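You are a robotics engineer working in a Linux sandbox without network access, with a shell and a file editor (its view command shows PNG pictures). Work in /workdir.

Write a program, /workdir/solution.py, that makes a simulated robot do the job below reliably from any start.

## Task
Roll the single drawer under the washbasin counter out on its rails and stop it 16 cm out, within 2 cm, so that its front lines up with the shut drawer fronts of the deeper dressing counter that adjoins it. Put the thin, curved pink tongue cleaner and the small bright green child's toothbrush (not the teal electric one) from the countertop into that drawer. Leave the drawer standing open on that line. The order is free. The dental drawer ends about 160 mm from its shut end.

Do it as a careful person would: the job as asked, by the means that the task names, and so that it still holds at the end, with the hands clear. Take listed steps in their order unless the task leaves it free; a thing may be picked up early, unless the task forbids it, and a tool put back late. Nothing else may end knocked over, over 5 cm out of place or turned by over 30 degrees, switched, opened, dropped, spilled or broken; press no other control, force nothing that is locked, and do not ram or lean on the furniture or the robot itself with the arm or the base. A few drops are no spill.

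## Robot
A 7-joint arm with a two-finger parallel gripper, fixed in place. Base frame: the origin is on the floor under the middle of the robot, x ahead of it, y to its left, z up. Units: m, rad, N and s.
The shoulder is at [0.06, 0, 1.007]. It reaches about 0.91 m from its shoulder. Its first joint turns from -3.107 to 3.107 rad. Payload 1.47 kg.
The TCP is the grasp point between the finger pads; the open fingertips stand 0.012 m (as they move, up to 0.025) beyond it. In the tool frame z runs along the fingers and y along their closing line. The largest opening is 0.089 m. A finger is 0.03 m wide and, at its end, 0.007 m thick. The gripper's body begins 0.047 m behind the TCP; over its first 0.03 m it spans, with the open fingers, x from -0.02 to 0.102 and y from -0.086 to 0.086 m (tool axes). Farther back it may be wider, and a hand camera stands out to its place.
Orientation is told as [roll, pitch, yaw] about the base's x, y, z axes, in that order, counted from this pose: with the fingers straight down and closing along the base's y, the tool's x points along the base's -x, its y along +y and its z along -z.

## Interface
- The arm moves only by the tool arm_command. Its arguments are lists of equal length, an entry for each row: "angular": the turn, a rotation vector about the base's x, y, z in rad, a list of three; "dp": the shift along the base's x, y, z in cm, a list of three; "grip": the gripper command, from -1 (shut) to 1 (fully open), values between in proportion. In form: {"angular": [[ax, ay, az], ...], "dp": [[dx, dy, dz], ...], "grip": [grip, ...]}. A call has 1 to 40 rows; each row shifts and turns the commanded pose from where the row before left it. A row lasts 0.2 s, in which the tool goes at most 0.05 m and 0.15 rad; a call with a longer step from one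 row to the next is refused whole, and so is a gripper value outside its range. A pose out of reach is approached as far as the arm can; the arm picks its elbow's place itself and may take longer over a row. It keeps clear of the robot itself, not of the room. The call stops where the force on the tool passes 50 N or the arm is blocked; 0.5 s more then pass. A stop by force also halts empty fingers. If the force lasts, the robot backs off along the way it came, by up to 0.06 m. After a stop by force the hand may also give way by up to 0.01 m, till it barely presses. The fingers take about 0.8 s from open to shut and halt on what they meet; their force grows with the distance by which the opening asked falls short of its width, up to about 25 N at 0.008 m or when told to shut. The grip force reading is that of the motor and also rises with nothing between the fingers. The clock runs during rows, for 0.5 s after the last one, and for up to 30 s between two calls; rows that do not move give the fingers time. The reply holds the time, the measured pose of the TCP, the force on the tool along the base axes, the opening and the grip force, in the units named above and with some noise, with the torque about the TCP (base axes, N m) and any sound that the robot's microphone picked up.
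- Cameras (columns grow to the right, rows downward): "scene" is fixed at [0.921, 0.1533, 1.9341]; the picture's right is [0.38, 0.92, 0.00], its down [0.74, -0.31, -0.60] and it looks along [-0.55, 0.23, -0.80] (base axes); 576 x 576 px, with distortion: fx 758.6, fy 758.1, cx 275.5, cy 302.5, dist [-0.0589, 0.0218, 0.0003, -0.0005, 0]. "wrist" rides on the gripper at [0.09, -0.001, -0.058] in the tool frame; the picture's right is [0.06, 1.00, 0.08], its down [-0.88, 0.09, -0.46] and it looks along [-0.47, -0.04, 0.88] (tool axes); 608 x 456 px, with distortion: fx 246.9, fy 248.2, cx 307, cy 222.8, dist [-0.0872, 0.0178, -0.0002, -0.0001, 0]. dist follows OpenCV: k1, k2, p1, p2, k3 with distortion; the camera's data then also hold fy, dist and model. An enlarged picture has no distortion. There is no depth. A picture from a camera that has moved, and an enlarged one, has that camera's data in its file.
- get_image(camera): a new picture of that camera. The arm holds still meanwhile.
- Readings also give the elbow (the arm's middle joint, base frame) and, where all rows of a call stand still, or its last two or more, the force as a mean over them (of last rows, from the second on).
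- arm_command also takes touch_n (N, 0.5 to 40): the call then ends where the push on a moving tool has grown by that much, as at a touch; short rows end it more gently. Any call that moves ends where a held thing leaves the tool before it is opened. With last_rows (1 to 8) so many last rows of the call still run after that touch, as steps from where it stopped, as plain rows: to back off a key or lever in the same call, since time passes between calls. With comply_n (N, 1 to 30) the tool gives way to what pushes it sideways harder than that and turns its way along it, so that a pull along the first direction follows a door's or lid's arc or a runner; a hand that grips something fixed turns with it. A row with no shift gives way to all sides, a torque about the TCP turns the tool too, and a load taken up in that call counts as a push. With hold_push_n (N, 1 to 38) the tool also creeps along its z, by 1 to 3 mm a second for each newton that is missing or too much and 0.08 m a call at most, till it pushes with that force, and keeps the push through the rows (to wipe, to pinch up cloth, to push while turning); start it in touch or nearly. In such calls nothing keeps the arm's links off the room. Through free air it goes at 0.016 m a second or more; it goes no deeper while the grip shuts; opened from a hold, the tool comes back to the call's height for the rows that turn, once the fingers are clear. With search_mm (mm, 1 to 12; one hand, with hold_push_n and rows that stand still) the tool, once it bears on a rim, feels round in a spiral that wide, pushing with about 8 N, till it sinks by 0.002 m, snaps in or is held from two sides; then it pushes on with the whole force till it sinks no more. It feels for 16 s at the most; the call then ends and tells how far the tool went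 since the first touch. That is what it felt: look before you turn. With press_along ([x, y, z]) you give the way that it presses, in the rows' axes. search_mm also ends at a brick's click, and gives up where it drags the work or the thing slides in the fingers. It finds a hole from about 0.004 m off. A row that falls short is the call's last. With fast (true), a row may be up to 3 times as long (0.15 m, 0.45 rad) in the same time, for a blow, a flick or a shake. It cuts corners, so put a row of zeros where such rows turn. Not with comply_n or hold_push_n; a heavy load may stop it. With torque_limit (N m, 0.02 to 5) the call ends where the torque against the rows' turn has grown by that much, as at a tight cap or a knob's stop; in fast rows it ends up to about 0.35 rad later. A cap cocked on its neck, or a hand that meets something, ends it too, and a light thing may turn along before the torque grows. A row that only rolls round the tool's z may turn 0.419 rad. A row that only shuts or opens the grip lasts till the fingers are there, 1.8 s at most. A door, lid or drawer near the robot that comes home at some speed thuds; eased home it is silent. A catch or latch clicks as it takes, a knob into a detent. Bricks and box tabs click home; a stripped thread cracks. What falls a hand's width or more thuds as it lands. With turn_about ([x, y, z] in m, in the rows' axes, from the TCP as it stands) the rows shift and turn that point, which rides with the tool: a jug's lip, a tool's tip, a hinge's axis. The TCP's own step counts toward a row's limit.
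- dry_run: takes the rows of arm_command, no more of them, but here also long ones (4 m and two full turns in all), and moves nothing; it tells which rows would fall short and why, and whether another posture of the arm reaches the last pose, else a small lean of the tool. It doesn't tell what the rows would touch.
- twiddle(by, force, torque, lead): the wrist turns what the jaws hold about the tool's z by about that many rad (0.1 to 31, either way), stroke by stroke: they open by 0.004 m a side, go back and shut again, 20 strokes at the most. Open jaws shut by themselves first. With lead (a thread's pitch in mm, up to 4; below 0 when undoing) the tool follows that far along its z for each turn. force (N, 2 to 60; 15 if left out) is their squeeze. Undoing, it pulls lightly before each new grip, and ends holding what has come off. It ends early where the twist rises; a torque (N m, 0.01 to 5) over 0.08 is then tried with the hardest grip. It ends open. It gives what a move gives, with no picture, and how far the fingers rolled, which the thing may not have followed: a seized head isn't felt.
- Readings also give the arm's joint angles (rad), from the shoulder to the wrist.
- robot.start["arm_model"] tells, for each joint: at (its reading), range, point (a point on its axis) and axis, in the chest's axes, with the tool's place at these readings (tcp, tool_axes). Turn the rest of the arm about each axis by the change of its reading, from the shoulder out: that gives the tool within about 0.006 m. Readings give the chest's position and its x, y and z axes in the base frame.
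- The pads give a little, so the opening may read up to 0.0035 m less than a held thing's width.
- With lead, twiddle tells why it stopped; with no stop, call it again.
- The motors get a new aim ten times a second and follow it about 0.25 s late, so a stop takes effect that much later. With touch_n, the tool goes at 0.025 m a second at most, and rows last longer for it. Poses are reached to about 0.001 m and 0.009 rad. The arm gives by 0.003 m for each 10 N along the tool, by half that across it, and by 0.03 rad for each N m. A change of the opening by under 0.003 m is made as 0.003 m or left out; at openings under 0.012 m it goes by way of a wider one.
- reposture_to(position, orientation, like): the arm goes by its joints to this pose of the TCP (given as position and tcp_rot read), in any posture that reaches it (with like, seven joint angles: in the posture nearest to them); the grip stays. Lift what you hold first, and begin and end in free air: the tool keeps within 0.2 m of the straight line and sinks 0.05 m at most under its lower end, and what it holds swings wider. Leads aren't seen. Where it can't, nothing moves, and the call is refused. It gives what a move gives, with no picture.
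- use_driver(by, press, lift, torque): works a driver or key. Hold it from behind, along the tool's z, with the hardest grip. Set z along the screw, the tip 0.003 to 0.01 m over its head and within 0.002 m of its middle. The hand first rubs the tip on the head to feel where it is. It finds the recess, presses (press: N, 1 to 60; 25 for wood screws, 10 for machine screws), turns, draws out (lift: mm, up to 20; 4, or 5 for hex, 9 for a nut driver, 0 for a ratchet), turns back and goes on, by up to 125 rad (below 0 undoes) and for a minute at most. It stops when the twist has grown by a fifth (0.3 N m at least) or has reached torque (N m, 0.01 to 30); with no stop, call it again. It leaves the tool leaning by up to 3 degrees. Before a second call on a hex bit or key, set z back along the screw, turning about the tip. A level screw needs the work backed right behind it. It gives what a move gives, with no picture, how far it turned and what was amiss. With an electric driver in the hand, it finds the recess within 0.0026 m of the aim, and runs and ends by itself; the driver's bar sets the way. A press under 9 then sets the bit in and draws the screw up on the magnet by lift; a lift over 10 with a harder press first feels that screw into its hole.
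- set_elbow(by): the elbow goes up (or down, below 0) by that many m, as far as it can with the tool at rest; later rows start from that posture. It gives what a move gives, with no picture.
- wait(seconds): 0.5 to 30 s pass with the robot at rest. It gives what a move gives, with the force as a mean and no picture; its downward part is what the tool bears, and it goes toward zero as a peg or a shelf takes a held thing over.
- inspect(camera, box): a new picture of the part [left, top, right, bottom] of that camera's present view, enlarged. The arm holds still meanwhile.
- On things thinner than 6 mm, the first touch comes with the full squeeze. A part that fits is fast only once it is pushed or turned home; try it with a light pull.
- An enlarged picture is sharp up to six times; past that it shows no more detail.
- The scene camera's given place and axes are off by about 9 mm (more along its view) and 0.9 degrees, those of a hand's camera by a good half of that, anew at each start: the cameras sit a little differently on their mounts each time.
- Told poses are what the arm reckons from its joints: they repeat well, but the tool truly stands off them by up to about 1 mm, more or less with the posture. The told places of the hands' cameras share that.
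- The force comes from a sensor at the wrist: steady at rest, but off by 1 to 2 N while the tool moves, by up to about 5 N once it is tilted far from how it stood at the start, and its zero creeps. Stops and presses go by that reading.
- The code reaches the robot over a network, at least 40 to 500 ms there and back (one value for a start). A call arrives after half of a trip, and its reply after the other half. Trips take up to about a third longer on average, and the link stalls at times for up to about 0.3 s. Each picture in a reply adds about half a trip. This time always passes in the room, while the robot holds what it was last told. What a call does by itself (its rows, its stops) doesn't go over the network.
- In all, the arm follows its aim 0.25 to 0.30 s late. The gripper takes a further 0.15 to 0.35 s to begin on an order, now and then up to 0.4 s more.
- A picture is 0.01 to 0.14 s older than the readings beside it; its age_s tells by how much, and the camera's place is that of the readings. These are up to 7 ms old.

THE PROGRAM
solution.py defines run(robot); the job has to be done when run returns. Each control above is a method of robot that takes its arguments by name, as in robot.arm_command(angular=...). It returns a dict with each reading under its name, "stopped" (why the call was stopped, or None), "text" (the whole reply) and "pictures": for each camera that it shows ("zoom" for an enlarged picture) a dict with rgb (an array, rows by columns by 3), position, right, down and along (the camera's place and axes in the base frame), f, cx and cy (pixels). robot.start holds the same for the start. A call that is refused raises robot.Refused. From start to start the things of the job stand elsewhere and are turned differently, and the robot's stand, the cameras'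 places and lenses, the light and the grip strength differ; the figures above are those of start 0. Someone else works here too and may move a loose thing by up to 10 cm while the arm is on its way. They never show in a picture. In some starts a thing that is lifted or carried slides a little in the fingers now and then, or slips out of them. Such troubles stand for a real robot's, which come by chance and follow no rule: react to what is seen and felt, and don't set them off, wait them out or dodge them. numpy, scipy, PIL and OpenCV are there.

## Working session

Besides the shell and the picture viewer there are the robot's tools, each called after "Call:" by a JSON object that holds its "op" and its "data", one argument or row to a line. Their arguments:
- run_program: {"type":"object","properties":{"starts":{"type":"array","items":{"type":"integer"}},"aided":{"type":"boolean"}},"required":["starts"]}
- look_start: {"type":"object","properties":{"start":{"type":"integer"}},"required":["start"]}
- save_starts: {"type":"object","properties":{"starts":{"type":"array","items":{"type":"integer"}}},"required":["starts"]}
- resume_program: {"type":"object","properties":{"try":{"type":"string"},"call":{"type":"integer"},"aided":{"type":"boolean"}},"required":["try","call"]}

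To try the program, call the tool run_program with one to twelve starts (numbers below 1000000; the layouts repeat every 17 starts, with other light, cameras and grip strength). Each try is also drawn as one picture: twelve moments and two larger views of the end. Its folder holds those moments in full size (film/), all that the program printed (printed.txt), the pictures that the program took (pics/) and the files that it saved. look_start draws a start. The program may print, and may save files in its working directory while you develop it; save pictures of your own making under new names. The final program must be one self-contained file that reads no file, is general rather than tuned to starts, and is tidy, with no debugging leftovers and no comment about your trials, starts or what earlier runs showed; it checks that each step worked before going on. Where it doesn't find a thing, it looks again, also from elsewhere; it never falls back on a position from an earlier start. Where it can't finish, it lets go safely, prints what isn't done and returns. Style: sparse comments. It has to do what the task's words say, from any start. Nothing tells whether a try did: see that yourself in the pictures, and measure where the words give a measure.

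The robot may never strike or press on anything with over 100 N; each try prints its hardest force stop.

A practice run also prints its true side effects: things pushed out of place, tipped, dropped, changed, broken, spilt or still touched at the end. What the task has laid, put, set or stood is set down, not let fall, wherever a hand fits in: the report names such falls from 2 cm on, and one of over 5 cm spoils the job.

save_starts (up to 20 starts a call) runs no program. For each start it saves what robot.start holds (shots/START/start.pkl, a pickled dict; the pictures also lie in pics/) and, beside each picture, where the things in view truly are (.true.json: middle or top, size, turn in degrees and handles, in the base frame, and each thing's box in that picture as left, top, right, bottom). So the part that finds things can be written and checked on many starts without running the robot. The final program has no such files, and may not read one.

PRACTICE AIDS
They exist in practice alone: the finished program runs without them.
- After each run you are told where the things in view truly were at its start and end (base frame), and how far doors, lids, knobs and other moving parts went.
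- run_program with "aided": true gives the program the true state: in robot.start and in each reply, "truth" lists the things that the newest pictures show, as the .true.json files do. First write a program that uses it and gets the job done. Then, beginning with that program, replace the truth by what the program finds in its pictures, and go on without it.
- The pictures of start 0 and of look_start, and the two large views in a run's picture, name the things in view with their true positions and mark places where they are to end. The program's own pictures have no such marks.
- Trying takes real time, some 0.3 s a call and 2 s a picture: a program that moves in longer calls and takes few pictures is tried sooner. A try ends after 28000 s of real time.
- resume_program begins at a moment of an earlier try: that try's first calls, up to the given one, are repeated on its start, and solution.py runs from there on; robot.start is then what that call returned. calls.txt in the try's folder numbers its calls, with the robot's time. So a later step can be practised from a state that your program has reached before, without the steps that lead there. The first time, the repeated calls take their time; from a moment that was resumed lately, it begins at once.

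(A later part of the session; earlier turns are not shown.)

```bash
cd /workdir && cat src/b_room.py src/c_things.py; cat dev/mock.py dev/common.py dev/mont.py
```

```text
def counter_outline():
    """Straight borders of the pale countertop, which lies to the left of each direction."""
    corner, back = (COUNTER_RIGHT, 0, 0), (COUNTER_RIGHT, COUNTER_DEPTH, 0)
    return joined([segment((COUNTER_LEFT, 0, 0), corner), segment(corner, back)])


def basin_outline():
    angle = np.linspace(0, -2 * np.pi, 140, endpoint=False)
    ring = np.column_stack([BASIN_CENTRE + BASIN_RADII * np.column_stack([np.cos(angle), np.sin(angle)]), 0 * angle])
    return ring, unit(np.roll(ring, -1, 0) - np.roll(ring, 1, 0))


def dressing_outline():
    corner = (COUNTER_RIGHT, DRESSING_FRONT, 0)
    return joined([segment((COUNTER_RIGHT, -0.01, 0), corner), segment(corner, (0.7, DRESSING_FRONT, 0))])


def guess_room(views):
    """Roughly where the room is (x, y, z, yaw), by the countertop's outline in views placed in the base frame."""
    cell, reach, ways = 0.005, 1.8, 36
    axis = np.arange(-reach, reach, cell)
    plane = np.stack([*np.meshgrid(axis, axis), np.full((len(axis),) * 2, COUNTER_HEIGHT)], -1)
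    layers = np.zeros((ways + 1, len(axis) // 2, len(axis) // 2), np.float32)
    for view in views:
        logs = np.log(cv2.GaussianBlur(view.rgb, (0, 0), 1.0) + 20)
        pale = sample(logs[..., 2] - 0.6 * logs[..., :2].mean(-1), view.project(plane))
        seen = ndimage.binary_erosion(view.sees(plane), iterations=4)
        gy, gx = np.gradient(cv2.GaussianBlur(pale, (0, 0), 0.8))
        strength = np.hypot(gx, gy)
        strength, way = seen * strength ** 2 / (strength ** 2 + 0.008 ** 2), np.arctan2(gy, gx)
        for k in range(ways):
            edge = (strength * np.exp(-(wrap(way - 2 * np.pi * k / ways) / 0.25) ** 2)).astype(np.float32)
            edge = cv2.GaussianBlur(cv2.dilate(edge, np.ones((3, 3))), (0, 0), 0.8)
            layers[k] += ((edge - cv2.blur(edge, (21, 21))) * seen)[::2, ::2]
        dim, bright = np.percentile(pale[seen], [50, 93])
        layers[ways] += (np.clip((pale - dim) / (bright - dim) * 2 - 1, -1, 1) * seen)[::2, ::2]

    points, tangents = joined([counter_outline(), basin_outline(), dressing_outline()])
    top = np.stack(np.meshgrid(np.linspace(-0.23, 0.19, 7), np.linspace(0.03, 0.35, 6), [0.0]), -1).reshape(-1, 3)
    weights = np.r_[np.ones(len(points)), np.full(len(top), 0.6)].astype(np.float32)
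    stands = np.stack(np.meshgrid(np.arange(-0.7, 0.8, 0.012), np.arange(0.25, 0.72, 0.01)), -1).reshape(-1, 2)
    side, found = layers.shape[1], []
    for yaw in np.radians(np.arange(0, 360, 1.5)):
        spin = turn(Z * yaw)[:2, :2]
        layer = np.round((bearing(tangents.T) + np.pi / 2 + yaw) * ways / (2 * np.pi)) % ways
        cells = np.round(np.vstack([points, top])[:, :2] @ spin.T / (2 * cell)) @ [1, side]
        cells += np.r_[layer, np.full(len(top), ways)] * side * side
        origins = np.round((stands @ spin.T + reach) / (2 * cell)) @ [1, side]
        scores = weights @ layers.take(cells.astype(int)[:, None] + origins.astype(int), mode="clip")
        found.append([scores.max(), *(spin @ stands[scores.argmax()]), COUNTER_HEIGHT, yaw])
    return max(found)[1:]


def landmarks(view):
    """The furniture's edges that this view can show without mistaking one for its neighbour."""
    points, tangents = basin_outline()
    facing = np.sum(np.cross(Z, tangents) * unit(view.eye - points), 1) > 0.05
    curves = [(points[facing], tangents[facing]), segment((COUNTER_RIGHT, 0.01, 0), (COUNTER_RIGHT, 0.34, 0), 0.007)]
    for (points, tangents), thick in ((segment((-0.9, 0, 0), (COUNTER_RIGHT, 0, 0)), COUNTER_THICK),
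                                      (dressing_outline(), None)):
        side = np.sum(np.cross(tangents, Z) * (view.eye - points), 1) / np.sum((view.eye - points) ** 2, 1)
        width = side * COUNTER_THICK * view.focal[0]
        keep = (width < 0.3) | (width > 4)
        curves.append((points[keep], tangents[keep]))
        if thick:
            curves.append((points[width > 4] - thick * Z, tangents[width > 4]))
    points, tangents = joined(curves)
    seen = view.sees(points, margin=6)
    return points[seen], tangents[seen]


def edge_profiles(view, points, tangents, offsets):
    """The colour contrast across projected edges at the given pixel offsets, with the pixels and normals."""
    pixels = view.project(points)
    along = unit(view.project(points + 1e-3 * tangents) - pixels)
    normals = along[..., ::-1] * [1, -1]
    spots = pixels[..., None, :] + offsets[:, None] * normals[..., None, :]
    change = sum(sign * sample(view.logs, spots + (0.6 * sign * normals + slide * along)[..., None, :], np.nan)
                 for sign, slide in product((1, -1), (-1.5, 0, 1.5)))
    return np.nan_to_num(np.linalg.norm(change, axis=-1) / 3), pixels, normals


def nearest_edges(view, points, tangents, reach):
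    """Those points that have an edge within reach pixels, the edges' pixels and their normals."""
    offsets = np.arange(-reach - 1, reach + 1.01, 0.2)
    contrast, pixels, normals = edge_profiles(view, points, tangents, offsets)
    peaks = contrast * (contrast == ndimage.maximum_filter1d(contrast, 11, axis=1))
    peaks[:, [0, -1]] = 0
    best = np.argmax(np.minimum(peaks, 0.15) * np.exp(-(offsets / reach) ** 2), 1)
    good = peaks[np.arange(len(best)), best] > 0.03
    return points[good], (pixels + offsets[best, None] * normals)[good], normals[good]


def calibrate(views, calibration, reaches=(22, 12, 7, 4, 2, 2)):
    """Fit the room's place and the camera's mounting to the views; returns the fit and the share of edges it explains."""
    spread = np.r_[0.1, 0.1, 0.02, 0.1, 0.008, 0.008, 0.008, 0.005, 0.005, 0.009]
    expected = np.r_[calibration.values[:4], np.zeros(6)]

    def misfits(values):
        trial, parts = Calibration(values), [(values - expected) / spread]
        for view, (points, pixels, normals) in zip(views, matches):
            view.place(trial)
            miss = np.sum((view.project(points) - pixels) * normals, 1)
            parts.append(np.sign(miss) * tolerance * np.sqrt(np.log1p((miss / tolerance) ** 2)))
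        return np.concatenate(parts)

    values = calibration.values
    for reach in reaches:
        for view in views:
            view.place(Calibration(values))
        curves, tolerance = [landmarks(view) for view in views], reach / 4
        matches = [nearest_edges(view, *curve, reach) for view, curve in zip(views, curves)]
        values = least_squares(misfits, values, x_scale=spread, max_nfev=15).x
    explained = np.sum(np.abs(misfits(values)[10:]) < 0.65) / max(1, sum(len(points) for points, _ in curves))
    return Calibration(values), explained


Thing = namedtuple("Thing", "grip axis shape coloured")
Thing.__doc__ = "Where to grip it, its direction there, its spheres (x, y, z, radius), and how many of them bear its colour."


def colour_score(view, white, colour):
    """How strongly each pixel has the colour (0: not, from 1: fully), given the colour of the countertop."""
    red, green, blue = np.log(cv2.GaussianBlur(view.rgb, (0, 0), 0.6) * (white[1] / white) + 8).transpose(2, 0, 1)
    red, blue = red - green, blue - green
    tests = {"green": [(red, -0.17, -0.3), (blue, -0.3, -0.5)],
             "teal": [(red, -0.2, -0.35), (blue, -0.2, -0.1)],
             "yellow": [(red, -0.08, 0.0), (blue, -0.35, -0.55)],
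             "pink": [(red + 0.4 * np.minimum(blue, -0.08), 0.03, 0.11)]}[colour]
    return np.min([(value - none) / (full - none) for value, none, full in tests], 0)


def colour_mask(view, white, colour):
    return np.clip(colour_score(view, white, colour), 0, 1) * view.clear


def counter_grid(height):
    return np.stack(np.meshgrid(np.arange(-0.36, 0.3, CELL), np.arange(-0.02, 0.45, CELL), height), -1)[:, :, 0]


def counter_colour(views):
    spots = counter_grid(0)[20:190:6, 70:280:6].reshape(-1, 3)
    colours = np.vstack([sample(view.rgb, view.project(spots[view.sees(spots)])) for view in views])
    colours = colours[colours.max(1) <= max(248, np.percentile(colours.max(1), 40))]
    return np.median(colours[colours.sum(1) >= np.percentile(colours.sum(1), 60)], 0)


def agreement(views, white, colour, heights):
    """For each cell of the countertop, how far the views agree that the points at these heights have the colour."""
    total = count = 0
    for view in views:
        mask = colour_mask(view, white, colour)
        for height in heights:
            pixels = view.project(counter_grid(height))
            total, count = total + sample(mask, pixels), count + sample(view.clear, pixels)
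    return total / np.maximum(count, 2 * len(heights))


def patches(score, level):
    """The connected parts of the countertop that score above level, as rows (x, y, score); the largest first."""
    labels, count = ndimage.label(ndimage.binary_dilation(score > level, iterations=2))
    cells = np.dstack([counter_grid(0)[..., :2], score])
    return sorted((cells[(labels == k + 1) & (score > level)] for k in range(count)), key=len, reverse=True)


def spine(patch):
    """A patch's weighted middle, its long direction, and how far along that each cell lies."""
    points = patch * [1, 1, 0]
    middle = np.average(points, 0, patch[:, 2])
    along = np.linalg.svd(points - middle, full_matrices=False)[2][0]
    return middle, along, (points - middle) @ along


def toothbrush_at(foot, axis):
    lengths = np.arange(0.006, 0.16, 0.004)
    radii = np.interp(lengths, [0.006, 0.014, 0.03, 0.05, 0.095, 0.13, 0.145], [0.014, 0.009, 0.011, 0.011, 0.004, 0.004, 0.009])
    return Thing(foot + 0.11 * axis, axis, np.column_stack([foot + np.outer(lengths, axis), radii]), 23)


def find_toothbrush(views, white):
    for patch in patches(agreement(views, white, "green", [0.011]), 0.72)[:1]:
        middle, along, spread = spine(patch)
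        if np.ptp(spread) > 0.065:
            towards_head = np.sign(spread.max() + spread.min())
            foot = middle + towards_head * along * (towards_head * spread).min()
            return toothbrush_at(foot + 0.01 * Z, towards_head * along)
    upright = cv2.GaussianBlur(agreement(views, white, "green", [0.01, 0.03, 0.05, 0.065, 0.08]), (0, 0), 1.5)
    for patch in patches(upright, max(0.42, 0.85 * upright.max()))[:1]:
        return toothbrush_at(spine(patch)[0], Z)
    return None


def find_cleaner(views, white):
    pink = agreement(views, white, "pink", [0.004])
    for patch in patches(pink - ndimage.grey_opening(pink, 13), 0.36):
        middle, along, spread = spine(patch)
        if 0.08 < np.ptp(spread) < 0.17 and np.percentile(patch[:, 2], 75) > 0.5:
            grip, axis, _ = spine(patch[np.abs(spread) < np.abs(spread).min() + 0.022])
            stations = np.arange(spread.min(), spread.max(), 0.003)
            weights = patch[:, 2] * np.exp(-np.abs(spread - stations[:, None]) / 0.002)
            line = weights @ patch[:, :2] / weights.sum(1, keepdims=True)
            radii = np.clip(0.0028 * weights.sum(1) / np.median(weights.sum(1)), 0.0028, 0.007)
            return Thing(grip + 0.004 * Z, axis, np.column_stack([line, np.full(len(line), 0.004), radii]), len(line))
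    return None


def find_cup(views):
    """The cup as a post, by the circle of its rim."""
    offsets = np.add.outer(1j * np.arange(-24, 25), np.arange(-24, 25))
    best = (0.2, [])
    for height in np.arange(0.085, 0.112, 0.005):
        grid, edges = counter_grid(height), 0
        for view in views:
            gy, gx = np.gradient(sample(view.logs.mean(-1), view.project(grid)))
            seen = ndimage.binary_erosion(view.sees(grid), iterations=2)
            edges = edges + seen * (gx + 1j * gy) ** 2 / (gx ** 2 + gy ** 2 + 0.02 ** 2) / len(views)
        for radius in np.arange(0.03, 0.041, 0.002):
            ring = np.exp(-(np.abs(offsets) - radius / CELL) ** 2)
            ring = ring * np.exp(2j * np.angle(offsets)) / ring.sum()
            score = sum(cv2.filter2D(part(edges).astype(float), -1, part(ring)) for part in (np.real, np.imag))
            score *= (grid[..., 0] < COUNTER_RIGHT - 0.02) & (grid[..., 1] < 0.42)
            if score.max() > best[0]:
                x, y, _ = grid.reshape(-1, 3)[score.argmax()]
                best = (score.max(), [(x, y, radius + 0.004, height + 0.006)])
    trace("cup", best[0])
    return best[1]


def find_obstacles(views, white):
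    """The other things near the counter's front, as posts (x, y, radius, top)."""
    posts = find_cup(views)
    teal = agreement(views, white, "teal", [0.008, 0.02, 0.105, 0.125])
    for patch in patches(teal, 0.55):
        if len(patch) > 30:
            x, y, _ = spine(patch)[0]
            posts += [(x, y, 0.039, 0.195)] if len(patch) > 330 else [(x, y, 0.018, 0.15), (x, y, 0.012, 0.23)]
    for patch in patches(agreement(views, white, "yellow", [0.025]), 0.6)[:1]:
        posts += [(x, y, 0.009, 0.035) for x, y in np.unique(np.round(patch[:, :2] / 0.014), axis=0) * 0.014]
    return posts


def silhouette(view, spheres):
    drawn = np.zeros(view.clear.shape, np.uint8)
    pixels = np.clip(view.project(spheres[:, :3]), -2e3, 2e3)
    sizes = view.focal[0] * spheres[:, 3] / np.maximum((spheres[:, :3] - view.eye) @ view.axes[:, 2], 0.02)
    for (x, y), size in zip(np.round(16 * pixels).astype(int).tolist(), sizes):
        cv2.circle(drawn, (x, y), int(16 * size), 1, -1, shift=4)
    return (drawn > 0) & (view.clear > 0.5)


def likenesses(view, mask, shapes):
    """How well each of some nearby shapes matches the coloured patch there: shared area over joint area."""
    drawn = [np.flatnonzero(silhouette(view, shape)) for shape in shapes]
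    labels = ndimage.label(mask > 0.5)[0].ravel()
    patch = np.isin(labels, np.unique(labels[np.concatenate(drawn)])) & (labels > 0)
    shared = np.array([patch[pixels].sum() for pixels in drawn])
    return shared / np.maximum(patch.sum() + [len(pixels) for pixels in drawn] - shared, 1)


def drawer_opening(view):
    """How far out the drawer stands: by the lit top of its front panel, or by the handle while that is hidden."""
    def slopes(xs, ys, height):
        grid = np.stack(np.meshgrid(xs, ys, height), -1)[:, :, 0]
        light = np.where(view.sees(grid), sample(view.logs.mean(-1), view.project(grid)), np.nan)
        return np.nan_to_num(np.gradient(light, axis=0))

    xs, outs = np.arange(-0.195, 0.2, 0.005), np.arange(0.046, 0.28, 0.0005)
    front, back = -slopes(xs, PANEL_FRONT - outs, PANEL_TOP), slopes(xs, PANEL_BACK - outs, PANEL_TOP)
    front, back = (np.percentile(slope, 60, axis=1) for slope in (front, back))
    stripe = np.sqrt(np.maximum(front, 0) * np.maximum(back, 0))
    trace("stripe", stripe.max(), outs[stripe.argmax()])
    if stripe.max() > 0.02:
        return outs[stripe.argmax()]
    outs = np.arange(-0.012, 0.07, 0.0005)
    busy = np.abs(slopes(xs, HANDLE[1] - outs, HANDLE[2]))
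    bar = np.percentile(busy[:, np.abs(xs) < HANDLE_HALF - 0.01], 40, axis=1) - np.median(busy, axis=1)
    bar = ndimage.gaussian_filter1d(bar, 7, mode="constant")
    trace("bar", bar.max(), outs[bar.argmax()])
    return outs[bar.argmax()] if bar.max() > 0.002 else None


def drawer_streak(view, white, colour, out):
    """The ends (x) of a streak of the colour that runs across the things that the drawer held before, or None."""
    xs, ys = np.arange(-TRAY_HALF, TRAY_HALF, 0.001), np.arange(TRAY_FRONT - out, 0.06, 0.001)
    pixels = view.project(np.stack(np.meshgrid(xs, ys, TRAY_FLOOR + 0.022), -1)[:, :, 0])
    score = ndimage.gaussian_filter(sample(colour_score(view, white, colour), pixels), (0.8, 2))
    streaks = np.minimum(score, score - ndimage.grey_opening(score, (41 if colour == "green" else 13, 1)))
    labels, _ = ndimage.label(ndimage.binary_dilation(streaks * sample(view.clear, pixels) > 0.55, np.ones((3, 11))))
    longest = max((xs[columns] for _, columns in ndimage.find_objects(labels)), key=len, default=xs[:1])
    trace("streak", colour, np.ptp(longest))
    return longest[[0, -1]] if np.ptp(longest) > 0.07 else None
from common import *
load_src(globals())
VERB=os.environ.get('V')
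log=[]
_print=print
def trace(*a):
    if a[0]=='approach': n=sys._getframe(2).f_code.co_name;log.append(dict(view_from='v',pull_handle='H',shift_front='F',pick='P',lay='L').get(n,n)+("%.1f "%a[1] if a[1]>.7 else ''))
    if a[0]=='reposture': log.append(' REPO ')
    if a[0]=='SETBACK': log.append(f' [{a[1]}] ')
    if VERB: _print(*a)
snap=compare=lambda *a:None
class Robot:
    class Refused(Exception): pass
    def __init__(s,start): s.start=start;s.L=Linkage(start);s.q=np.array(start['joint angles']);s.w=.089
    def rd(s,st=None):
        p,h,t=s.L.forward(s.q)
        return {'stopped':st,'time':0,'position':p[7],'tcp_rot':Rotation.from_matrix(t@TOOL_DOWN).as_euler('xyz'),'ft_force':[0,0,0],'grip_width':s.w,'joint angles':s.q}
    def arm_command(s,dp,angular,grip,**k):
        p,h,t=s.L.forward(s.q);p=p[7]
        for d,a,g in zip(dp,angular,grip):
            assert np.linalg.norm(d)<=5 and np.linalg.norm(a)<=.15
            p=p+np.array(d)/100;t=turn(a)@t;s.q,m=s.L.step(s.q,p,t);w=(g+1)/2*.089
            if w>0:s.w=w
            elif s.w>.02: s.w=.017 if abs(s.w-.036)<1e-3 else .008
        return s.rd()
    def set_elbow(s,by):
        w=list(s.L.elbow_rise(s.q));s.q=[q for q,h in w if h<=w[0][1]+by+1e-6][-1];return s.rd()
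    def dry_run(s,**k): return {'text':'every row is in reach'}
    def reposture_to(s,position,orientation,like): s.q=np.array(like);return s.rd()
def touch(arm,path): arm.send([between(arm.pose,path[-1],.5)]);return True
Arm.touch=touch;Arm.look=lambda s:None
def cleaner_at(p,a):
    sh=np.vstack([[[*(p-.06*a),.007]],beads(p-.06*a,p+.045*a,.003),beads(p+.045*a,p+.065*a+.025*np.cross(Z,a),.003)]);return Thing(p,a,sh,len(sh))
class Mock(Job):
    def __init__(s,i,seed=None):
        st,_=shot(i);th=layout_things(i);T={t['name']:t for t in th};super().__init__(Robot(st));c=s.cal=Calibration(true_room(th))
        L=lambda k,d:c.to_room(T[k]['centre'])[:2] if k in T else np.array(d)
        cup=L('rinsing cup',{12:(-.035,.22),13:(-.052,.216)}.get(i,(-.05,.25)));el=(-.19,.343) if i==12 else (-.145,.317)
        s.P=[(*cup,.039,.105),(*el,.018,.15),(*el,.012,.23),(.136,.37,.039,.195),(.115,.12,.05,.035)]
        foot=np.r_[L('child toothbrush',0),0];b=toothbrush_at(foot,Z);k=cleaner_at(np.array([-.168,.172,.004]),heading(np.radians(108)))
        if seed is not None:
            r=np.random.default_rng(seed*17+i);sp=Space(c,0,posts=s.P,countertop=False);k0=k
            while 1:
                f=foot+heading(r.uniform(0,7))*r.uniform(.03,.1);k=cleaner_at(k0.grip+heading(r.uniform(0,7))*r.uniform(.03,.1),heading(np.radians(108+r.uniform(-30,30))))
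                b=toothbrush_at(f,Z) if seed%2 else toothbrush_at(f+.01*Z,heading(r.uniform(0,7)))
                if all(sp.clearance(t.shape)>.012 and t.shape[:,1].min()>.015 and t.shape[:,0].max()<.21 for t in(b,k)) and np.linalg.norm(b.shape[:,None,:3]-k.shape[:,:3],axis=2).min()>.03: break
        s.T=dict(zip(KINDS,(b,k)))
    def locate_room(s):
        arm=s.arm;arm.follow([shifted(arm.pose,max(1.11-arm.pose[0][2],0)*Z)]);arm.calibration=s.cal;s.tour(TOUR);s.view_from(*FRONT_VIEW);s.take_stock(0)
    def take_stock(s,v): s.posts=s.P;s.things={k:t for k,t in s.T.items() if k not in s.stowed}
    def measure_drawer(s): s.view_from(*DRAWER_VIEW);s.out_measured=True
    def aim(s,*a): return np.zeros(3)
    def regauge(s,kind,load): return load
    def lay(s,kind,load): s.load=load;super().lay(kind,load)
    def seen_in_drawer(s,kind): x=carried(s.load.shape,s.arm.pose)[:s.load.coloured,0];s.stowed[kind]=x.min(),x.max();log.append('x%.0f '%(100*x.mean()));return True
if __name__=='__main__':
  print=lambda *a:None
  for a in sys.argv[1:]:
    log.clear();t=time.time();j=Mock(*map(int,a.split(':')))
    try: j.work();r=''
    except Setback as e: r=str(e)
    _print(a,'FAIL' if j.undone() else 'ok',r,''.join(log)[:230],'%.0fs'%(time.time()-t),flush=True)
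import pickle,json,glob,sys,os,time,numpy as np,cv2
np.set_printoptions(precision=4,suppress=True,linewidth=200)
def load_src(g):
    exec(compile(''.join(open(f).read() for f in sorted(glob.glob('/workdir/src/*.py'))),'sol','exec'),g)
def true_room(things):
    T={t['name']:t for t in things}
    d=T['dental drawer'];n=-np.array(d['axis']);n=n/np.linalg.norm(n);h=np.array(d['handles'][0])+n*d['now']
    yaw=np.arctan2(n[1],n[0])-np.pi/2
    ref={'drain lift rod':(-.5585,.4175),'basin cold tap':(-.4745,.408),'green hand soap pump':(-.2955,.4585),'outlet test button':(-.164,.568)}
    es=[]
    for k,v in ref.items():
        if k in T:
            q=np.array(T[k]['centre'])-h; es.append((np.arctan2(q[1],q[0])-np.arctan2(v[1],v[0])-yaw+np.pi)%(2*np.pi)-np.pi)
    if es: yaw+=np.mean(es)
    n=np.array([-np.sin(yaw),np.cos(yaw),0])
    z=T['child toothbrush']['foot_top_z'][0] if 'child toothbrush' in T else h[2]+.1175
    o=h+n*.009; o[2]=(z+h[2]+.1175)/2
    return np.r_[o,yaw]
def shot(i):
    s=pickle.load(open(f'/workdir/shots/{i}/start.pkl','rb'))
    th=json.load(open(f'/workdir/shots/{i}/pics/000_scene.true.json'))['things']
    return s,th
def layout_things(i):
    T={}
    for j in range(i%17,60,17):
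        for t in shot(j)[1]: T[t['name']]=t
    return list(T.values())
def fk(m,q):
    from scipy.spatial.transform import Rotation
    R=np.eye(3);t=np.zeros(3);pts=[]
    for i in range(7):
        p=np.array(m['point'][i]);pts.append(R@p+t)
        Ri=Rotation.from_rotvec(np.array(m['axis'][i])*(q[i]-m['at'][i])).as_matrix()
        t=t+R@(p-Ri@p);R=R@Ri
    return np.array(pts+[R@m['tcp']+t])+[0,0,1.007]
def load_view(g,run,k,cal=None):
    P=pickle.load(open(f'/workdir/runs/{run}/v{k:02d}.pkl','rb'))
    v=g['View'](P['picture'],cal or g['Calibration'](P['cal']));v.clear=P['clear'].astype(np.float32);v.reading=P['reading'];v.cal=P['cal']
    return v
import sys,pickle,cv2,numpy as np
# mont.py out cols height files...
out,cols,H=sys.argv[1],int(sys.argv[2]),int(sys.argv[3])
ims=[]
for f in sys.argv[4:]:
    if f.endswith('pkl'):
        P=pickle.load(open(f,'rb')); im=P.get('picture',P)['rgb'][...,::-1].copy()
    else: im=cv2.imread(f)
    ims.append(cv2.resize(im,(round(im.shape[1]*H/im.shape[0]),H),interpolation=cv2.INTER_AREA if H<im.shape[0] else cv2.INTER_CUBIC))
rows=[np.hstack(ims[i:i+cols]) for i in range(0,len(ims),cols)]
W=max(r.shape[1] for r in rows)
cv2.imwrite(out,np.vstack([np.pad(r,((0,0),(0,W-r.shape[1]),(0,0))) for r in rows]))
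```

```bash
cd /workdir && ls runs | tail -20; grep -n "things\|true \|SETBACK\|aim\|approach" runs/013_start24/trace.txt | cut -c1-260 | head -40
```

```text
010_start12
010_start16
010_start5
011_start0
011_start13
011_start5
012_start1
012_start11
012_start12
012_start3
012_start30
012_start33
013_start18
013_start19
013_start21
013_start23
013_start24
013_start25
013_start26
013_start27
4:approach 0.0 49 3
9:approach 0.0 48 4
16:approach 0.2 49 4
21:approach 0.2287 49 3
25:room 0.982 cal [ 434.5  402.1  798.2 6176.3    3.2   -4.    -5.    -4.6   -2.1   -3.5] true 0.0 handle err mm [-2.3 -2.4 -0.2]
27:things [('child', array([0.024, 0.294, 0.11 ]), array([0., 0., 1.])), ('tongu', array([-0.169,  0.172,  0.004]), array([ 0.29, -0.96, -0.  ]))] [[-0.08, 0.206, 0.036, 0.096], [0.137, 0.373, 0.039, 0.195], [-0.145, 0.318, 0.018, 0.15], [-0.145, 0.318, 0.012,
28:  true [('child', array([0.024, 0.294, 0.084])), ('tongu', array([-0.184,  0.176,  0.007])), ('rinsi', array([-0.082,  0.205,  0.046])), ('elect', array([-0.146,  0.315,  0.074]))]
30:approach 0.0006 49 3
36:drawer 0.0005 cal [ 433.3  401.5  798.9 6171.8    4.1   -4.7   -0.7   -4.1   -1.3   -4.6] true 0.0 handle err mm [-1.1 -1.7 -0.9]
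39:approach 0.3211 72 5
51:approach 0.2839 49 5
55:drawer 0.175 cal [ 433.3  401.4  798.6 6171.3    5.5   -5.1   -0.7   -3.7   -0.7   -4.4] true 0.1744 handle err mm [-0.7 -1.2 -0.6]
57:approach 0.2 49 4
61:approach 0.0 48 4
65:approach 0.0 48 4
69:things [('child', array([0.024, 0.294, 0.11 ]), array([0., 0., 1.])), ('tongu', array([-0.169,  0.172,  0.004]), array([ 0.29, -0.96, -0.  ]))] [[-0.08, 0.206, 0.038, 0.096], [0.136, 0.376, 0.039, 0.195], [-0.145, 0.318, 0.018, 0.15], [-0.145, 0.318, 0.012,
70:  true [('child', array([0.024, 0.295, 0.083])), ('tongu', array([-0.184,  0.176,  0.006])), ('rinsi', array([-0.082,  0.206,  0.045])), ('elect', array([-0.146,  0.315,  0.073]))]
73:approach 0.1571 24 7
76:aim 0.8208 0.8208 0.001 -0.008
83:approach 0.7999 8 7
96:approach 0.0 49 3
100:drawer 0.175 cal [ 433.5  401.4  798.7 6171.9    5.2   -5.6   -1.5   -3.5   -0.8   -4.5] true 0.1744 handle err mm [-1.  -1.2 -0.7]
102:approach 0.0 48 3
106:approach 0.0 48 4
110:approach 0.2 49 4
114:things [('tongu', array([-0.169,  0.173,  0.004]), array([-0.29,  0.96,  0.  ]))] [[-0.08, 0.206, 0.038, 0.096], [0.137, 0.378, 0.039, 0.195], [-0.146, 0.318, 0.018, 0.15], [-0.146, 0.318, 0.012, 0.23]] 49
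115:  true [('child', array([-0.079, -0.045, -0.151])), ('tongu', array([-0.184,  0.176,  0.006])), ('rinsi', array([-0.082,  0.206,  0.045])), ('elect', array([-0.146,  0.315,  0.073]))]
118:approach 0.0 46 4
121:aim 0.7401 0.7401 -0.001 0.0
127:SETBACK the fingers missed the tongue cleaner
133:approach 0.0 48 4
138:approach 0.0 48 4
142:approach 0.2 49 4
146:things [('tongu', array([-0.17 ,  0.173,  0.004]), array([-0.29,  0.96,  0.  ]))] [[-0.082, 0.206, 0.038, 0.096], [0.137, 0.378, 0.039, 0.195], [-0.145, 0.319, 0.018, 0.15], [-0.145, 0.319, 0.012, 0.23]] 49
147:  true [('child', array([-0.079, -0.045, -0.151])), ('tongu', array([-0.185,  0.176,  0.004])), ('rinsi', array([-0.082,  0.206,  0.045])), ('elect', array([-0.146,  0.315,  0.073]))]
150:approach 0.0 42 4
153:aim 0.7198 0.7198 -0.001 0.0
159:SETBACK the fingers missed the tongue cleaner
165:approach 0.0 48 4
170:approach 0.0 48 4
```

```bash
cd /workdir && sed -n '116,130p;148,160p' runs/013_start24/trace.txt | cut -c1-200; grep -B2 "SETBACK" runs/013_start24/trace.txt | grep move | cut -c1-200; echo; for r in 19 21 23 25 26 27; do grep -A7 "^aim" runs/013_start$r/trace.txt | tail -7 | cut -c1-170; echo; done
```

```text
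move t=173 [0.053 0.113 0.323] off 0.6 q [ 0.74  0.38  0.21  1.26 -0.24  1.11  0.83] F [0. 0. 1.] 0.0258  
dry 6 every row is in reach
approach 0.0 46 4
move t=178 [-0.176  0.171  0.09 ] off 1.4 q [ 0.98  0.56  0.4   1.59 -0.57  0.98 -0.13] F [0. 0. 1.] 0.0258  
picture 21
aim 0.7401 0.7401 -0.001 0.0
move t=182 [-0.177  0.17   0.041] off 0.8 q [ 0.99  0.62  0.38  1.63 -0.61  0.89 -0.09] F [0. 0. 1.] 0.0258  
move t=185 [-0.177  0.17   0.029] off 11.9 q [ 0.99  0.64  0.37  1.63 -0.62  0.87 -0.08] F [ 0. -0.  1.] 0.0258 stopped in row 10: the force on the tool changed by as much as was asked; the commanded 
move t=186 [-0.178  0.171  0.03 ] off 0.4 q [ 0.99  0.64  0.37  1.63 -0.62  0.87 -0.08] F [ 0. -0.  0.] 0.0258  
picture 22
move t=188 [-0.178  0.17   0.03 ] off 0.9 q [ 0.99  0.64  0.37  1.64 -0.63  0.86 -0.07] F [-0.  0.  2.] 0.0  
SETBACK the fingers missed the tongue cleaner
picture 23
move t=190 [-0.178  0.17   0.03 ] off 0.1 q [ 0.99  0.64  0.37  1.64 -0.63  0.86 -0.07] F [-0. -0.  1.] 0.016  
dry 1 every row is in reach
move t=214 [0.053 0.113 0.323] off 0.3 q [ 0.66  0.39  0.32  1.26 -0.29  1.12  0.86] F [0. 0. 1.] 0.0258  
dry 6 every row is in reach
approach 0.0 42 4
move t=219 [-0.176  0.172  0.09 ] off 2.3 q [ 0.88  0.59  0.53  1.57 -0.65  1.02 -0.09] F [-0.  0.  1.] 0.0258  
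picture 27
aim 0.7198 0.7198 -0.001 0.0
move t=223 [-0.178  0.17   0.041] off 1.4 q [ 0.89  0.65  0.5   1.62 -0.69  0.92 -0.04] F [0. 0. 1.] 0.0258  
move t=226 [-0.178  0.171  0.029] off 12.0 q [ 0.91  0.67  0.48  1.63 -0.72  0.9  -0.02] F [ 0. -0.  1.] 0.0258 stopped in row 11: the force on the tool changed by as much as was asked; the commanded 
move t=227 [-0.178  0.171  0.03 ] off 0.5 q [ 0.91  0.67  0.48  1.63 -0.72  0.91 -0.02] F [ 0. -0.  1.] 0.0258  
picture 28
move t=229 [-0.178  0.171  0.03 ] off 0.3 q [ 0.91  0.67  0.48  1.62 -0.72  0.91 -0.02] F [0. 0. 1.] 0.0  
SETBACK the fingers missed the tongue cleaner
picture 29
move t=188 [-0.178  0.17   0.03 ] off 0.9 q [ 0.99  0.64  0.37  1.64 -0.63  0.86 -0.07] F [-0.  0.  2.] 0.0  
move t=229 [-0.178  0.171  0.03 ] off 0.3 q [ 0.91  0.67  0.48  1.62 -0.72  0.91 -0.02] F [0. 0. 1.] 0.0  
move t=270 [-0.176  0.169  0.03 ] off 0.1 q [ 0.82  0.7   0.6   1.62 -0.79  0.95  0.01] F [-0. -0.  1.] 0.0  
move t=311 [-0.178  0.17   0.03 ] off 0.3 q [ 0.76  0.73  0.68  1.61 -0.86  0.98  0.05] F [0. 1. 2.] 0.0  
move t=352 [-0.178  0.171  0.03 ] off 0.1 q [ 0.71  0.76  0.75  1.6  -0.92  1.01  0.07] F [0. 0. 1.] 0.0  
move t=394 [-0.176  0.169  0.03 ] off 1.1 q [ 0.79  0.71  0.64  1.62 -0.83  0.96  0.02] F [-1.  0.  1.] 0.0  
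move t=435 [-0.177  0.171  0.03 ] off 0.2 q [ 0.73  0.75  0.73  1.61 -0.9   1.    0.06] F [-0.  0.  1.] 0.0  

move t=141 [-0.171  0.175  0.036] off 1.4 q [ 0.09  0.58  0.36  1.7  -0.25  0.91 -0.44] F [ 0. -0. -0.] 0.026  
move t=144 [-0.171  0.174  0.026] off 13.3 q [ 0.1   0.6   0.36  1.7  -0.26  0.89 -0.44] F [ 0. -0.  0.] 0.0265 stopped in row 9: the force on the tool changed by as much
move t=145 [-0.171  0.175  0.027] off 0.3 q [ 0.1   0.6   0.36  1.7  -0.26  0.89 -0.44] F [ 0.  0. -0.] 0.026  
picture 22
move t=147 [-0.171  0.175  0.027] off 0.6 q [ 0.1   0.6   0.36  1.7  -0.25  0.9  -0.44] F [-0.  0. -0.] 0.0043  
move t=148 [-0.171  0.174  0.052] off 0.9 q [ 0.09  0.56  0.37  1.68 -0.24  0.95 -0.45] F [ 0. -0. -0.] 0.0043  
picture 23

move t=152 [-0.168  0.172  0.037] off 0.8 q [ 1.08  1.01  0.68  1.04 -0.59  1.27 -0.22] F [-0.  1. -0.] 0.0259  
move t=155 [-0.168  0.172  0.025] off 12.9 q [ 1.08  1.02  0.67  1.04 -0.6   1.25 -0.22] F [-0.  0.  0.] 0.0259 stopped in row 11: the force on the tool changed by as muc
move t=156 [-0.168  0.172  0.027] off 0.2 q [ 1.08  1.02  0.67  1.04 -0.6   1.25 -0.22] F [-0.  1. -0.] 0.0259  
picture 22
move t=158 [-0.168  0.172  0.027] off 0.1 q [ 1.08  1.02  0.67  1.04 -0.6   1.25 -0.22] F [-0.  0. -0.] 0.0043  
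move t=160 [-0.169  0.172  0.052] off 1.0 q [ 1.08  1.    0.68  1.02 -0.58  1.3  -0.23] F [-0.  1. -0.] 0.0043  
picture 23

move t=148 [-0.169  0.177  0.037] off 1.0 q [ 0.17  0.85  0.51  1.24 -0.42  1.15 -0.3 ] F [-0.  0. -0.] 0.0259  
move t=151 [-0.169  0.177  0.024] off 11.9 q [ 0.17  0.87  0.5   1.25 -0.42  1.13 -0.29] F [-0. -0.  0.] 0.0264 stopped in row 11: the force on the tool changed by as muc
move t=152 [-0.169  0.177  0.026] off 0.3 q [ 0.17  0.86  0.5   1.25 -0.42  1.13 -0.29] F [-0.  0. -0.] 0.0259  
picture 22
move t=154 [-0.169  0.176  0.026] off 1.1 q [ 0.17  0.87  0.5   1.23 -0.42  1.15 -0.3 ] F [-0.  0. -0.] 0.0043  
move t=155 [-0.168  0.177  0.051] off 0.4 q [ 0.17  0.84  0.51  1.21 -0.4   1.2  -0.3 ] F [-0.  0. -0.] 0.0043  
picture 23

move t=150 [-0.168  0.171  0.04 ] off 1.6 q [ 1.13  0.75  0.18  1.38 -0.    0.84 -0.59] F [-0.  0.  0.] 0.0263  
move t=153 [-0.168  0.171  0.026] off 11.2 q [ 1.14  0.77  0.18  1.38 -0.01  0.83 -0.58] F [-0. -0.  1.] 0.0263 stopped in row 12: the force on the tool changed by as muc
move t=154 [-0.168  0.172  0.027] off 0.1 q [ 1.14  0.77  0.18  1.38 -0.01  0.83 -0.57] F [-0.  0.  0.] 0.0263  
picture 22
move t=156 [-0.168  0.172  0.027] off 0.0 q [ 1.14  0.77  0.18  1.38 -0.01  0.83 -0.57] F [-0.  0.  0.] 0.0045  
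move t=157 [-0.168  0.172  0.053] off 1.1 q [ 1.14  0.74  0.18  1.36 -0.01  0.88 -0.57] F [-0. -0. -0.] 0.0045  
picture 23

move t=153 [-0.169  0.176  0.037] off 1.2 q [ 1.58  0.93 -0.37  1.05  0.31  1.22 -0.63] F [-0.  0. -0.] 0.026  
move t=157 [-0.168  0.177  0.024] off 11.8 q [ 1.58  0.94 -0.36  1.06  0.31  1.19 -0.64] F [-0. -0.  0.] 0.026 stopped in row 12: the force on the tool changed by as much
move t=157 [-0.168  0.177  0.025] off 0.4 q [ 1.58  0.94 -0.36  1.06  0.31  1.19 -0.64] F [ 0.  0. -1.] 0.026  
picture 22
move t=159 [-0.168  0.177  0.025] off 0.3 q [ 1.58  0.94 -0.36  1.06  0.31  1.19 -0.64] F [-0.  0. -1.] 0.0044  
move t=161 [-0.169  0.176  0.05 ] off 1.0 q [ 1.57  0.91 -0.36  1.03  0.3   1.24 -0.63] F [-0.  0. -0.] 0.0044  
picture 23

move t=190 [-0.142  0.155  0.037] off 1.4 q [ 1.41  0.85 -0.19  1.16  0.16  1.14 -1.1 ] F [ 0. -0. -0.] 0.0261  
move t=193 [-0.142  0.155  0.025] off 11.9 q [ 1.4   0.86 -0.19  1.17  0.16  1.12 -1.1 ] F [0. 0. 0.] 0.0261 stopped in row 11: the force on the tool changed by as much a
move t=194 [-0.142  0.155  0.026] off 0.3 q [ 1.4   0.86 -0.19  1.17  0.16  1.12 -1.1 ] F [0. 0. 0.] 0.0261  
picture 29
move t=196 [-0.142  0.155  0.026] off 0.0 q [ 1.4   0.86 -0.19  1.17  0.16  1.12 -1.1 ] F [ 0. -0.  0.] 0.0045  
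move t=197 [-0.142  0.155  0.052] off 1.6 q [ 1.4   0.83 -0.18  1.14  0.15  1.18 -1.09] F [ 1. -0. -1.] 0.0045  
picture 30
```

```bash
cd /workdir && grep -n "SETBACK" runs/013_start27/trace.txt; awk '/^aim/{n++} n==2' runs/013_start27/trace.txt | head -34 | cut -c1-200; echo; sed -n '36,70p' runs/013_start18/trace.txt | cut -c1-330
```

```text
140:SETBACK the arm did not get through (stopped in row 6: the held thing left the tool; the commanded pose is now the measured one)
aim 0.8006 0.8006 0.0 0.0
move t=153 [-0.17   0.176  0.037] off 0.5 q [ 1.52  0.94 -0.35  1.03  0.3   1.21 -0.67] F [0. 0. 0.] 0.0261  
move t=156 [-0.17   0.177  0.025] off 12.2 q [ 1.52  0.95 -0.34  1.04  0.3   1.19 -0.67] F [ 0. -1.  1.] 0.0261 stopped in row 12: the force on the tool changed by as much as was asked; the commanded 
move t=156 [-0.17   0.177  0.026] off 0.5 q [ 1.52  0.95 -0.34  1.04  0.3   1.19 -0.67] F [ 1. -0. -0.] 0.0261  
picture 22
move t=158 [-0.17   0.177  0.026] off 0.2 q [ 1.52  0.95 -0.34  1.04  0.3   1.19 -0.67] F [ 0. -0. -0.] 0.0045  
move t=159 [-0.17   0.177  0.051] off 0.8 q [ 1.52  0.92 -0.34  1.01  0.28  1.24 -0.66] F [ 0. -0. -0.] 0.0045  
picture 23
dry 12 every row is in reach
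approach 0.0368 12 4
move t=162 [-0.115  0.124  0.053] off 386.3 q [ 1.44  0.73 -0.3   1.34  0.24  1.08 -1.03] F [-0.  0.  0.] 0.0 stopped in row 6: the held thing left the tool; the commanded pose is now the measured one
SETBACK the arm did not get through (stopped in row 6: the held thing left the tool; the commanded pose is now the measured one)
picture 24
move t=163 [-0.115  0.124  0.053] off 0.5 q [ 1.44  0.73 -0.3   1.34  0.24  1.08 -1.03] F [-0.  0.  0.] 0.0159  
move t=165 [-0.115  0.124  0.053] off 0.0 q [ 1.44  0.73 -0.3   1.34  0.24  1.08 -1.03] F [ 0. -0.  0.] 0.0885  
dry 3 every row is in reach
approach 0.0 49 3
move t=168 [-0.137  0.123  0.188] off 0.9 q [ 1.42  0.45 -0.22  1.42  0.18  1.1  -1.3 ] F [ 0. -0.  0.] 0.0885  
move t=170 [-0.165  0.119  0.36 ] off 1.4 q [ 1.37  0.31 -0.18  1.19  0.25  1.3  -1.67] F [ 0.  0. -0.] 0.0885  
move t=170 [-0.165  0.121  0.359] off 1.7 q [ 1.37  0.33 -0.17  1.17  0.26  1.31 -1.68] F [-0.  0. -1.] 0.0885  
picture 25
dry 4 every row is in reach
approach 0.0 48 4
move t=172 [-0.143  0.127  0.354] off 1.3 q [ 1.39  0.32 -0.22  1.23  0.23  1.21 -1.28] F [-0. -0.  0.] 0.0885  
move t=174 [-0.115  0.137  0.349] off 1.1 q [ 1.43  0.35 -0.28  1.22  0.18  1.14 -0.77] F [-1. -1. -1.] 0.0885  
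move t=176 [-0.086  0.144  0.344] off 1.0 q [ 1.52  0.37 -0.42  1.26  0.18  1.03 -0.28] F [-0. -1.  0.] 0.0885  
move t=178 [-0.075  0.148  0.341] off 1.0 q [ 1.54  0.39 -0.46  1.25  0.17  1.01 -0.07] F [-0. -0.  0.] 0.0885  
picture 26
dry 3 every row is in reach
approach 0.44 49 3
move t=180 [0.036 0.101 0.338] off 1.2 q [ 1.26  0.47 -0.44  1.11  0.42  1.14 -0.02] F [-0. -1.  0.] 0.0885  
move t=181 [0.062 0.088 0.338] off 1.2 q [ 1.19  0.5  -0.44  1.07  0.47  1.18  0.01] F [-0. -0. -0.] 0.0885  
picture 27
cup 0.8719

approach 1.7443 54 9
move t=51 [ 0.038 -0.056 -0.033] off 3.5 q [-2.49 -0.41  2.51  2.44  1.5   1.11  1.49] F [ 0. -1.  0.] 0.022  
move t=52 [ 0.038 -0.058 -0.037] off 1.5 q [-2.5  -0.42  2.51  2.45  1.52  1.11  1.47] F [-0. -1.  0.] 0.022  
move t=54 [ 0.037 -0.056 -0.058] off 1.4 q [-2.5  -0.54  2.5   2.43  1.62  1.22  1.9 ] F [ 0. -1.  1.] 0.022  
move t=55 [ 0.036 -0.058 -0.076] off 1.1 q [-2.5  -0.63  2.5   2.43  1.72  1.3   2.24] F [-0. -0.  1.] 0.022  
move t=59 [ 0.006 -0.016 -0.11 ] off 1.1 q [-2.46 -0.74  2.61  2.35  1.88  1.26  2.24] F [-1. -0.  1.] 0.022  
move t=61 [ 0.007 -0.018 -0.111] off 2.1 q [-2.46 -0.74  2.6   2.35  1.88  1.26  2.24] F [-0. -3.  0.] 0.0084  
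move t=64 [ 0.007 -0.064 -0.111] off 3.4 q [-2.48 -0.72  2.55  2.45  1.84  1.32  2.15] F [-0.  2.  0.] 0.0084  
move t=67 [ 0.006 -0.192 -0.111] off 2.7 q [-2.63 -0.74  2.41  2.65  1.64  1.45  1.9 ] F [-2.  3.  0.] 0.0084  
move t=69 [ 0.007 -0.193 -0.11 ] off 1.4 q [-2.63 -0.73  2.4   2.65  1.63  1.45  1.9 ] F [-0. -0.  0.] 0.022  
move t=70 [ 0.021 -0.214 -0.094] off 1.4 q [-2.67 -0.69  2.33  2.66  1.52  1.46  1.91] F [-0. -0.  0.] 0.022  
dry 4 every row is in reach
reposture [ 0.512  -0.1209 -0.0003  1.6271  0.0008  1.6344 -0.0014]
dry 6 every row is in reach
move t=75 [ 0.02  -0.209 -0.031] off 701.1 q [-2.3  -0.18  1.99  2.81  1.28  1.08  1.69] F [-0. -0.  0.] 0.022 stopped in row 7: the arm was blocked (arm near the robot's body); the commanded pose is now the measured one 
SETBACK the arm did not get through (stopped in row 7: the arm was blocked (arm near the robot's body); the commanded pose is now the measured one)
picture 7
```

```bash
cd /workdir && python dev/mont.py my/a.png 3 330 runs/013_start24/v22.pkl runs/013_start24/v23.pkl runs/013_start27/v22.pkl runs/013_start27/v23.pkl runs/013_start27/v24.pkl; ls runs/013_start18 runs/013_start18/film
```

```text
runs/013_start18:
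calls.txt
film
film.png
pics
printed.txt
solution.py
trace.txt
v01.pkl
v02.pkl
v03.pkl
v04.pkl
v05.pkl
v06.pkl
v07.pkl

runs/013_start18/film:
00_0s.png
01_6s.png
02_12s.png
03_22s.png
04_31s.png
05_36s.png
06_48s.png
07_54s.png
08_59s.png
09_67s.png
10_73s.png
11_75s.png
```

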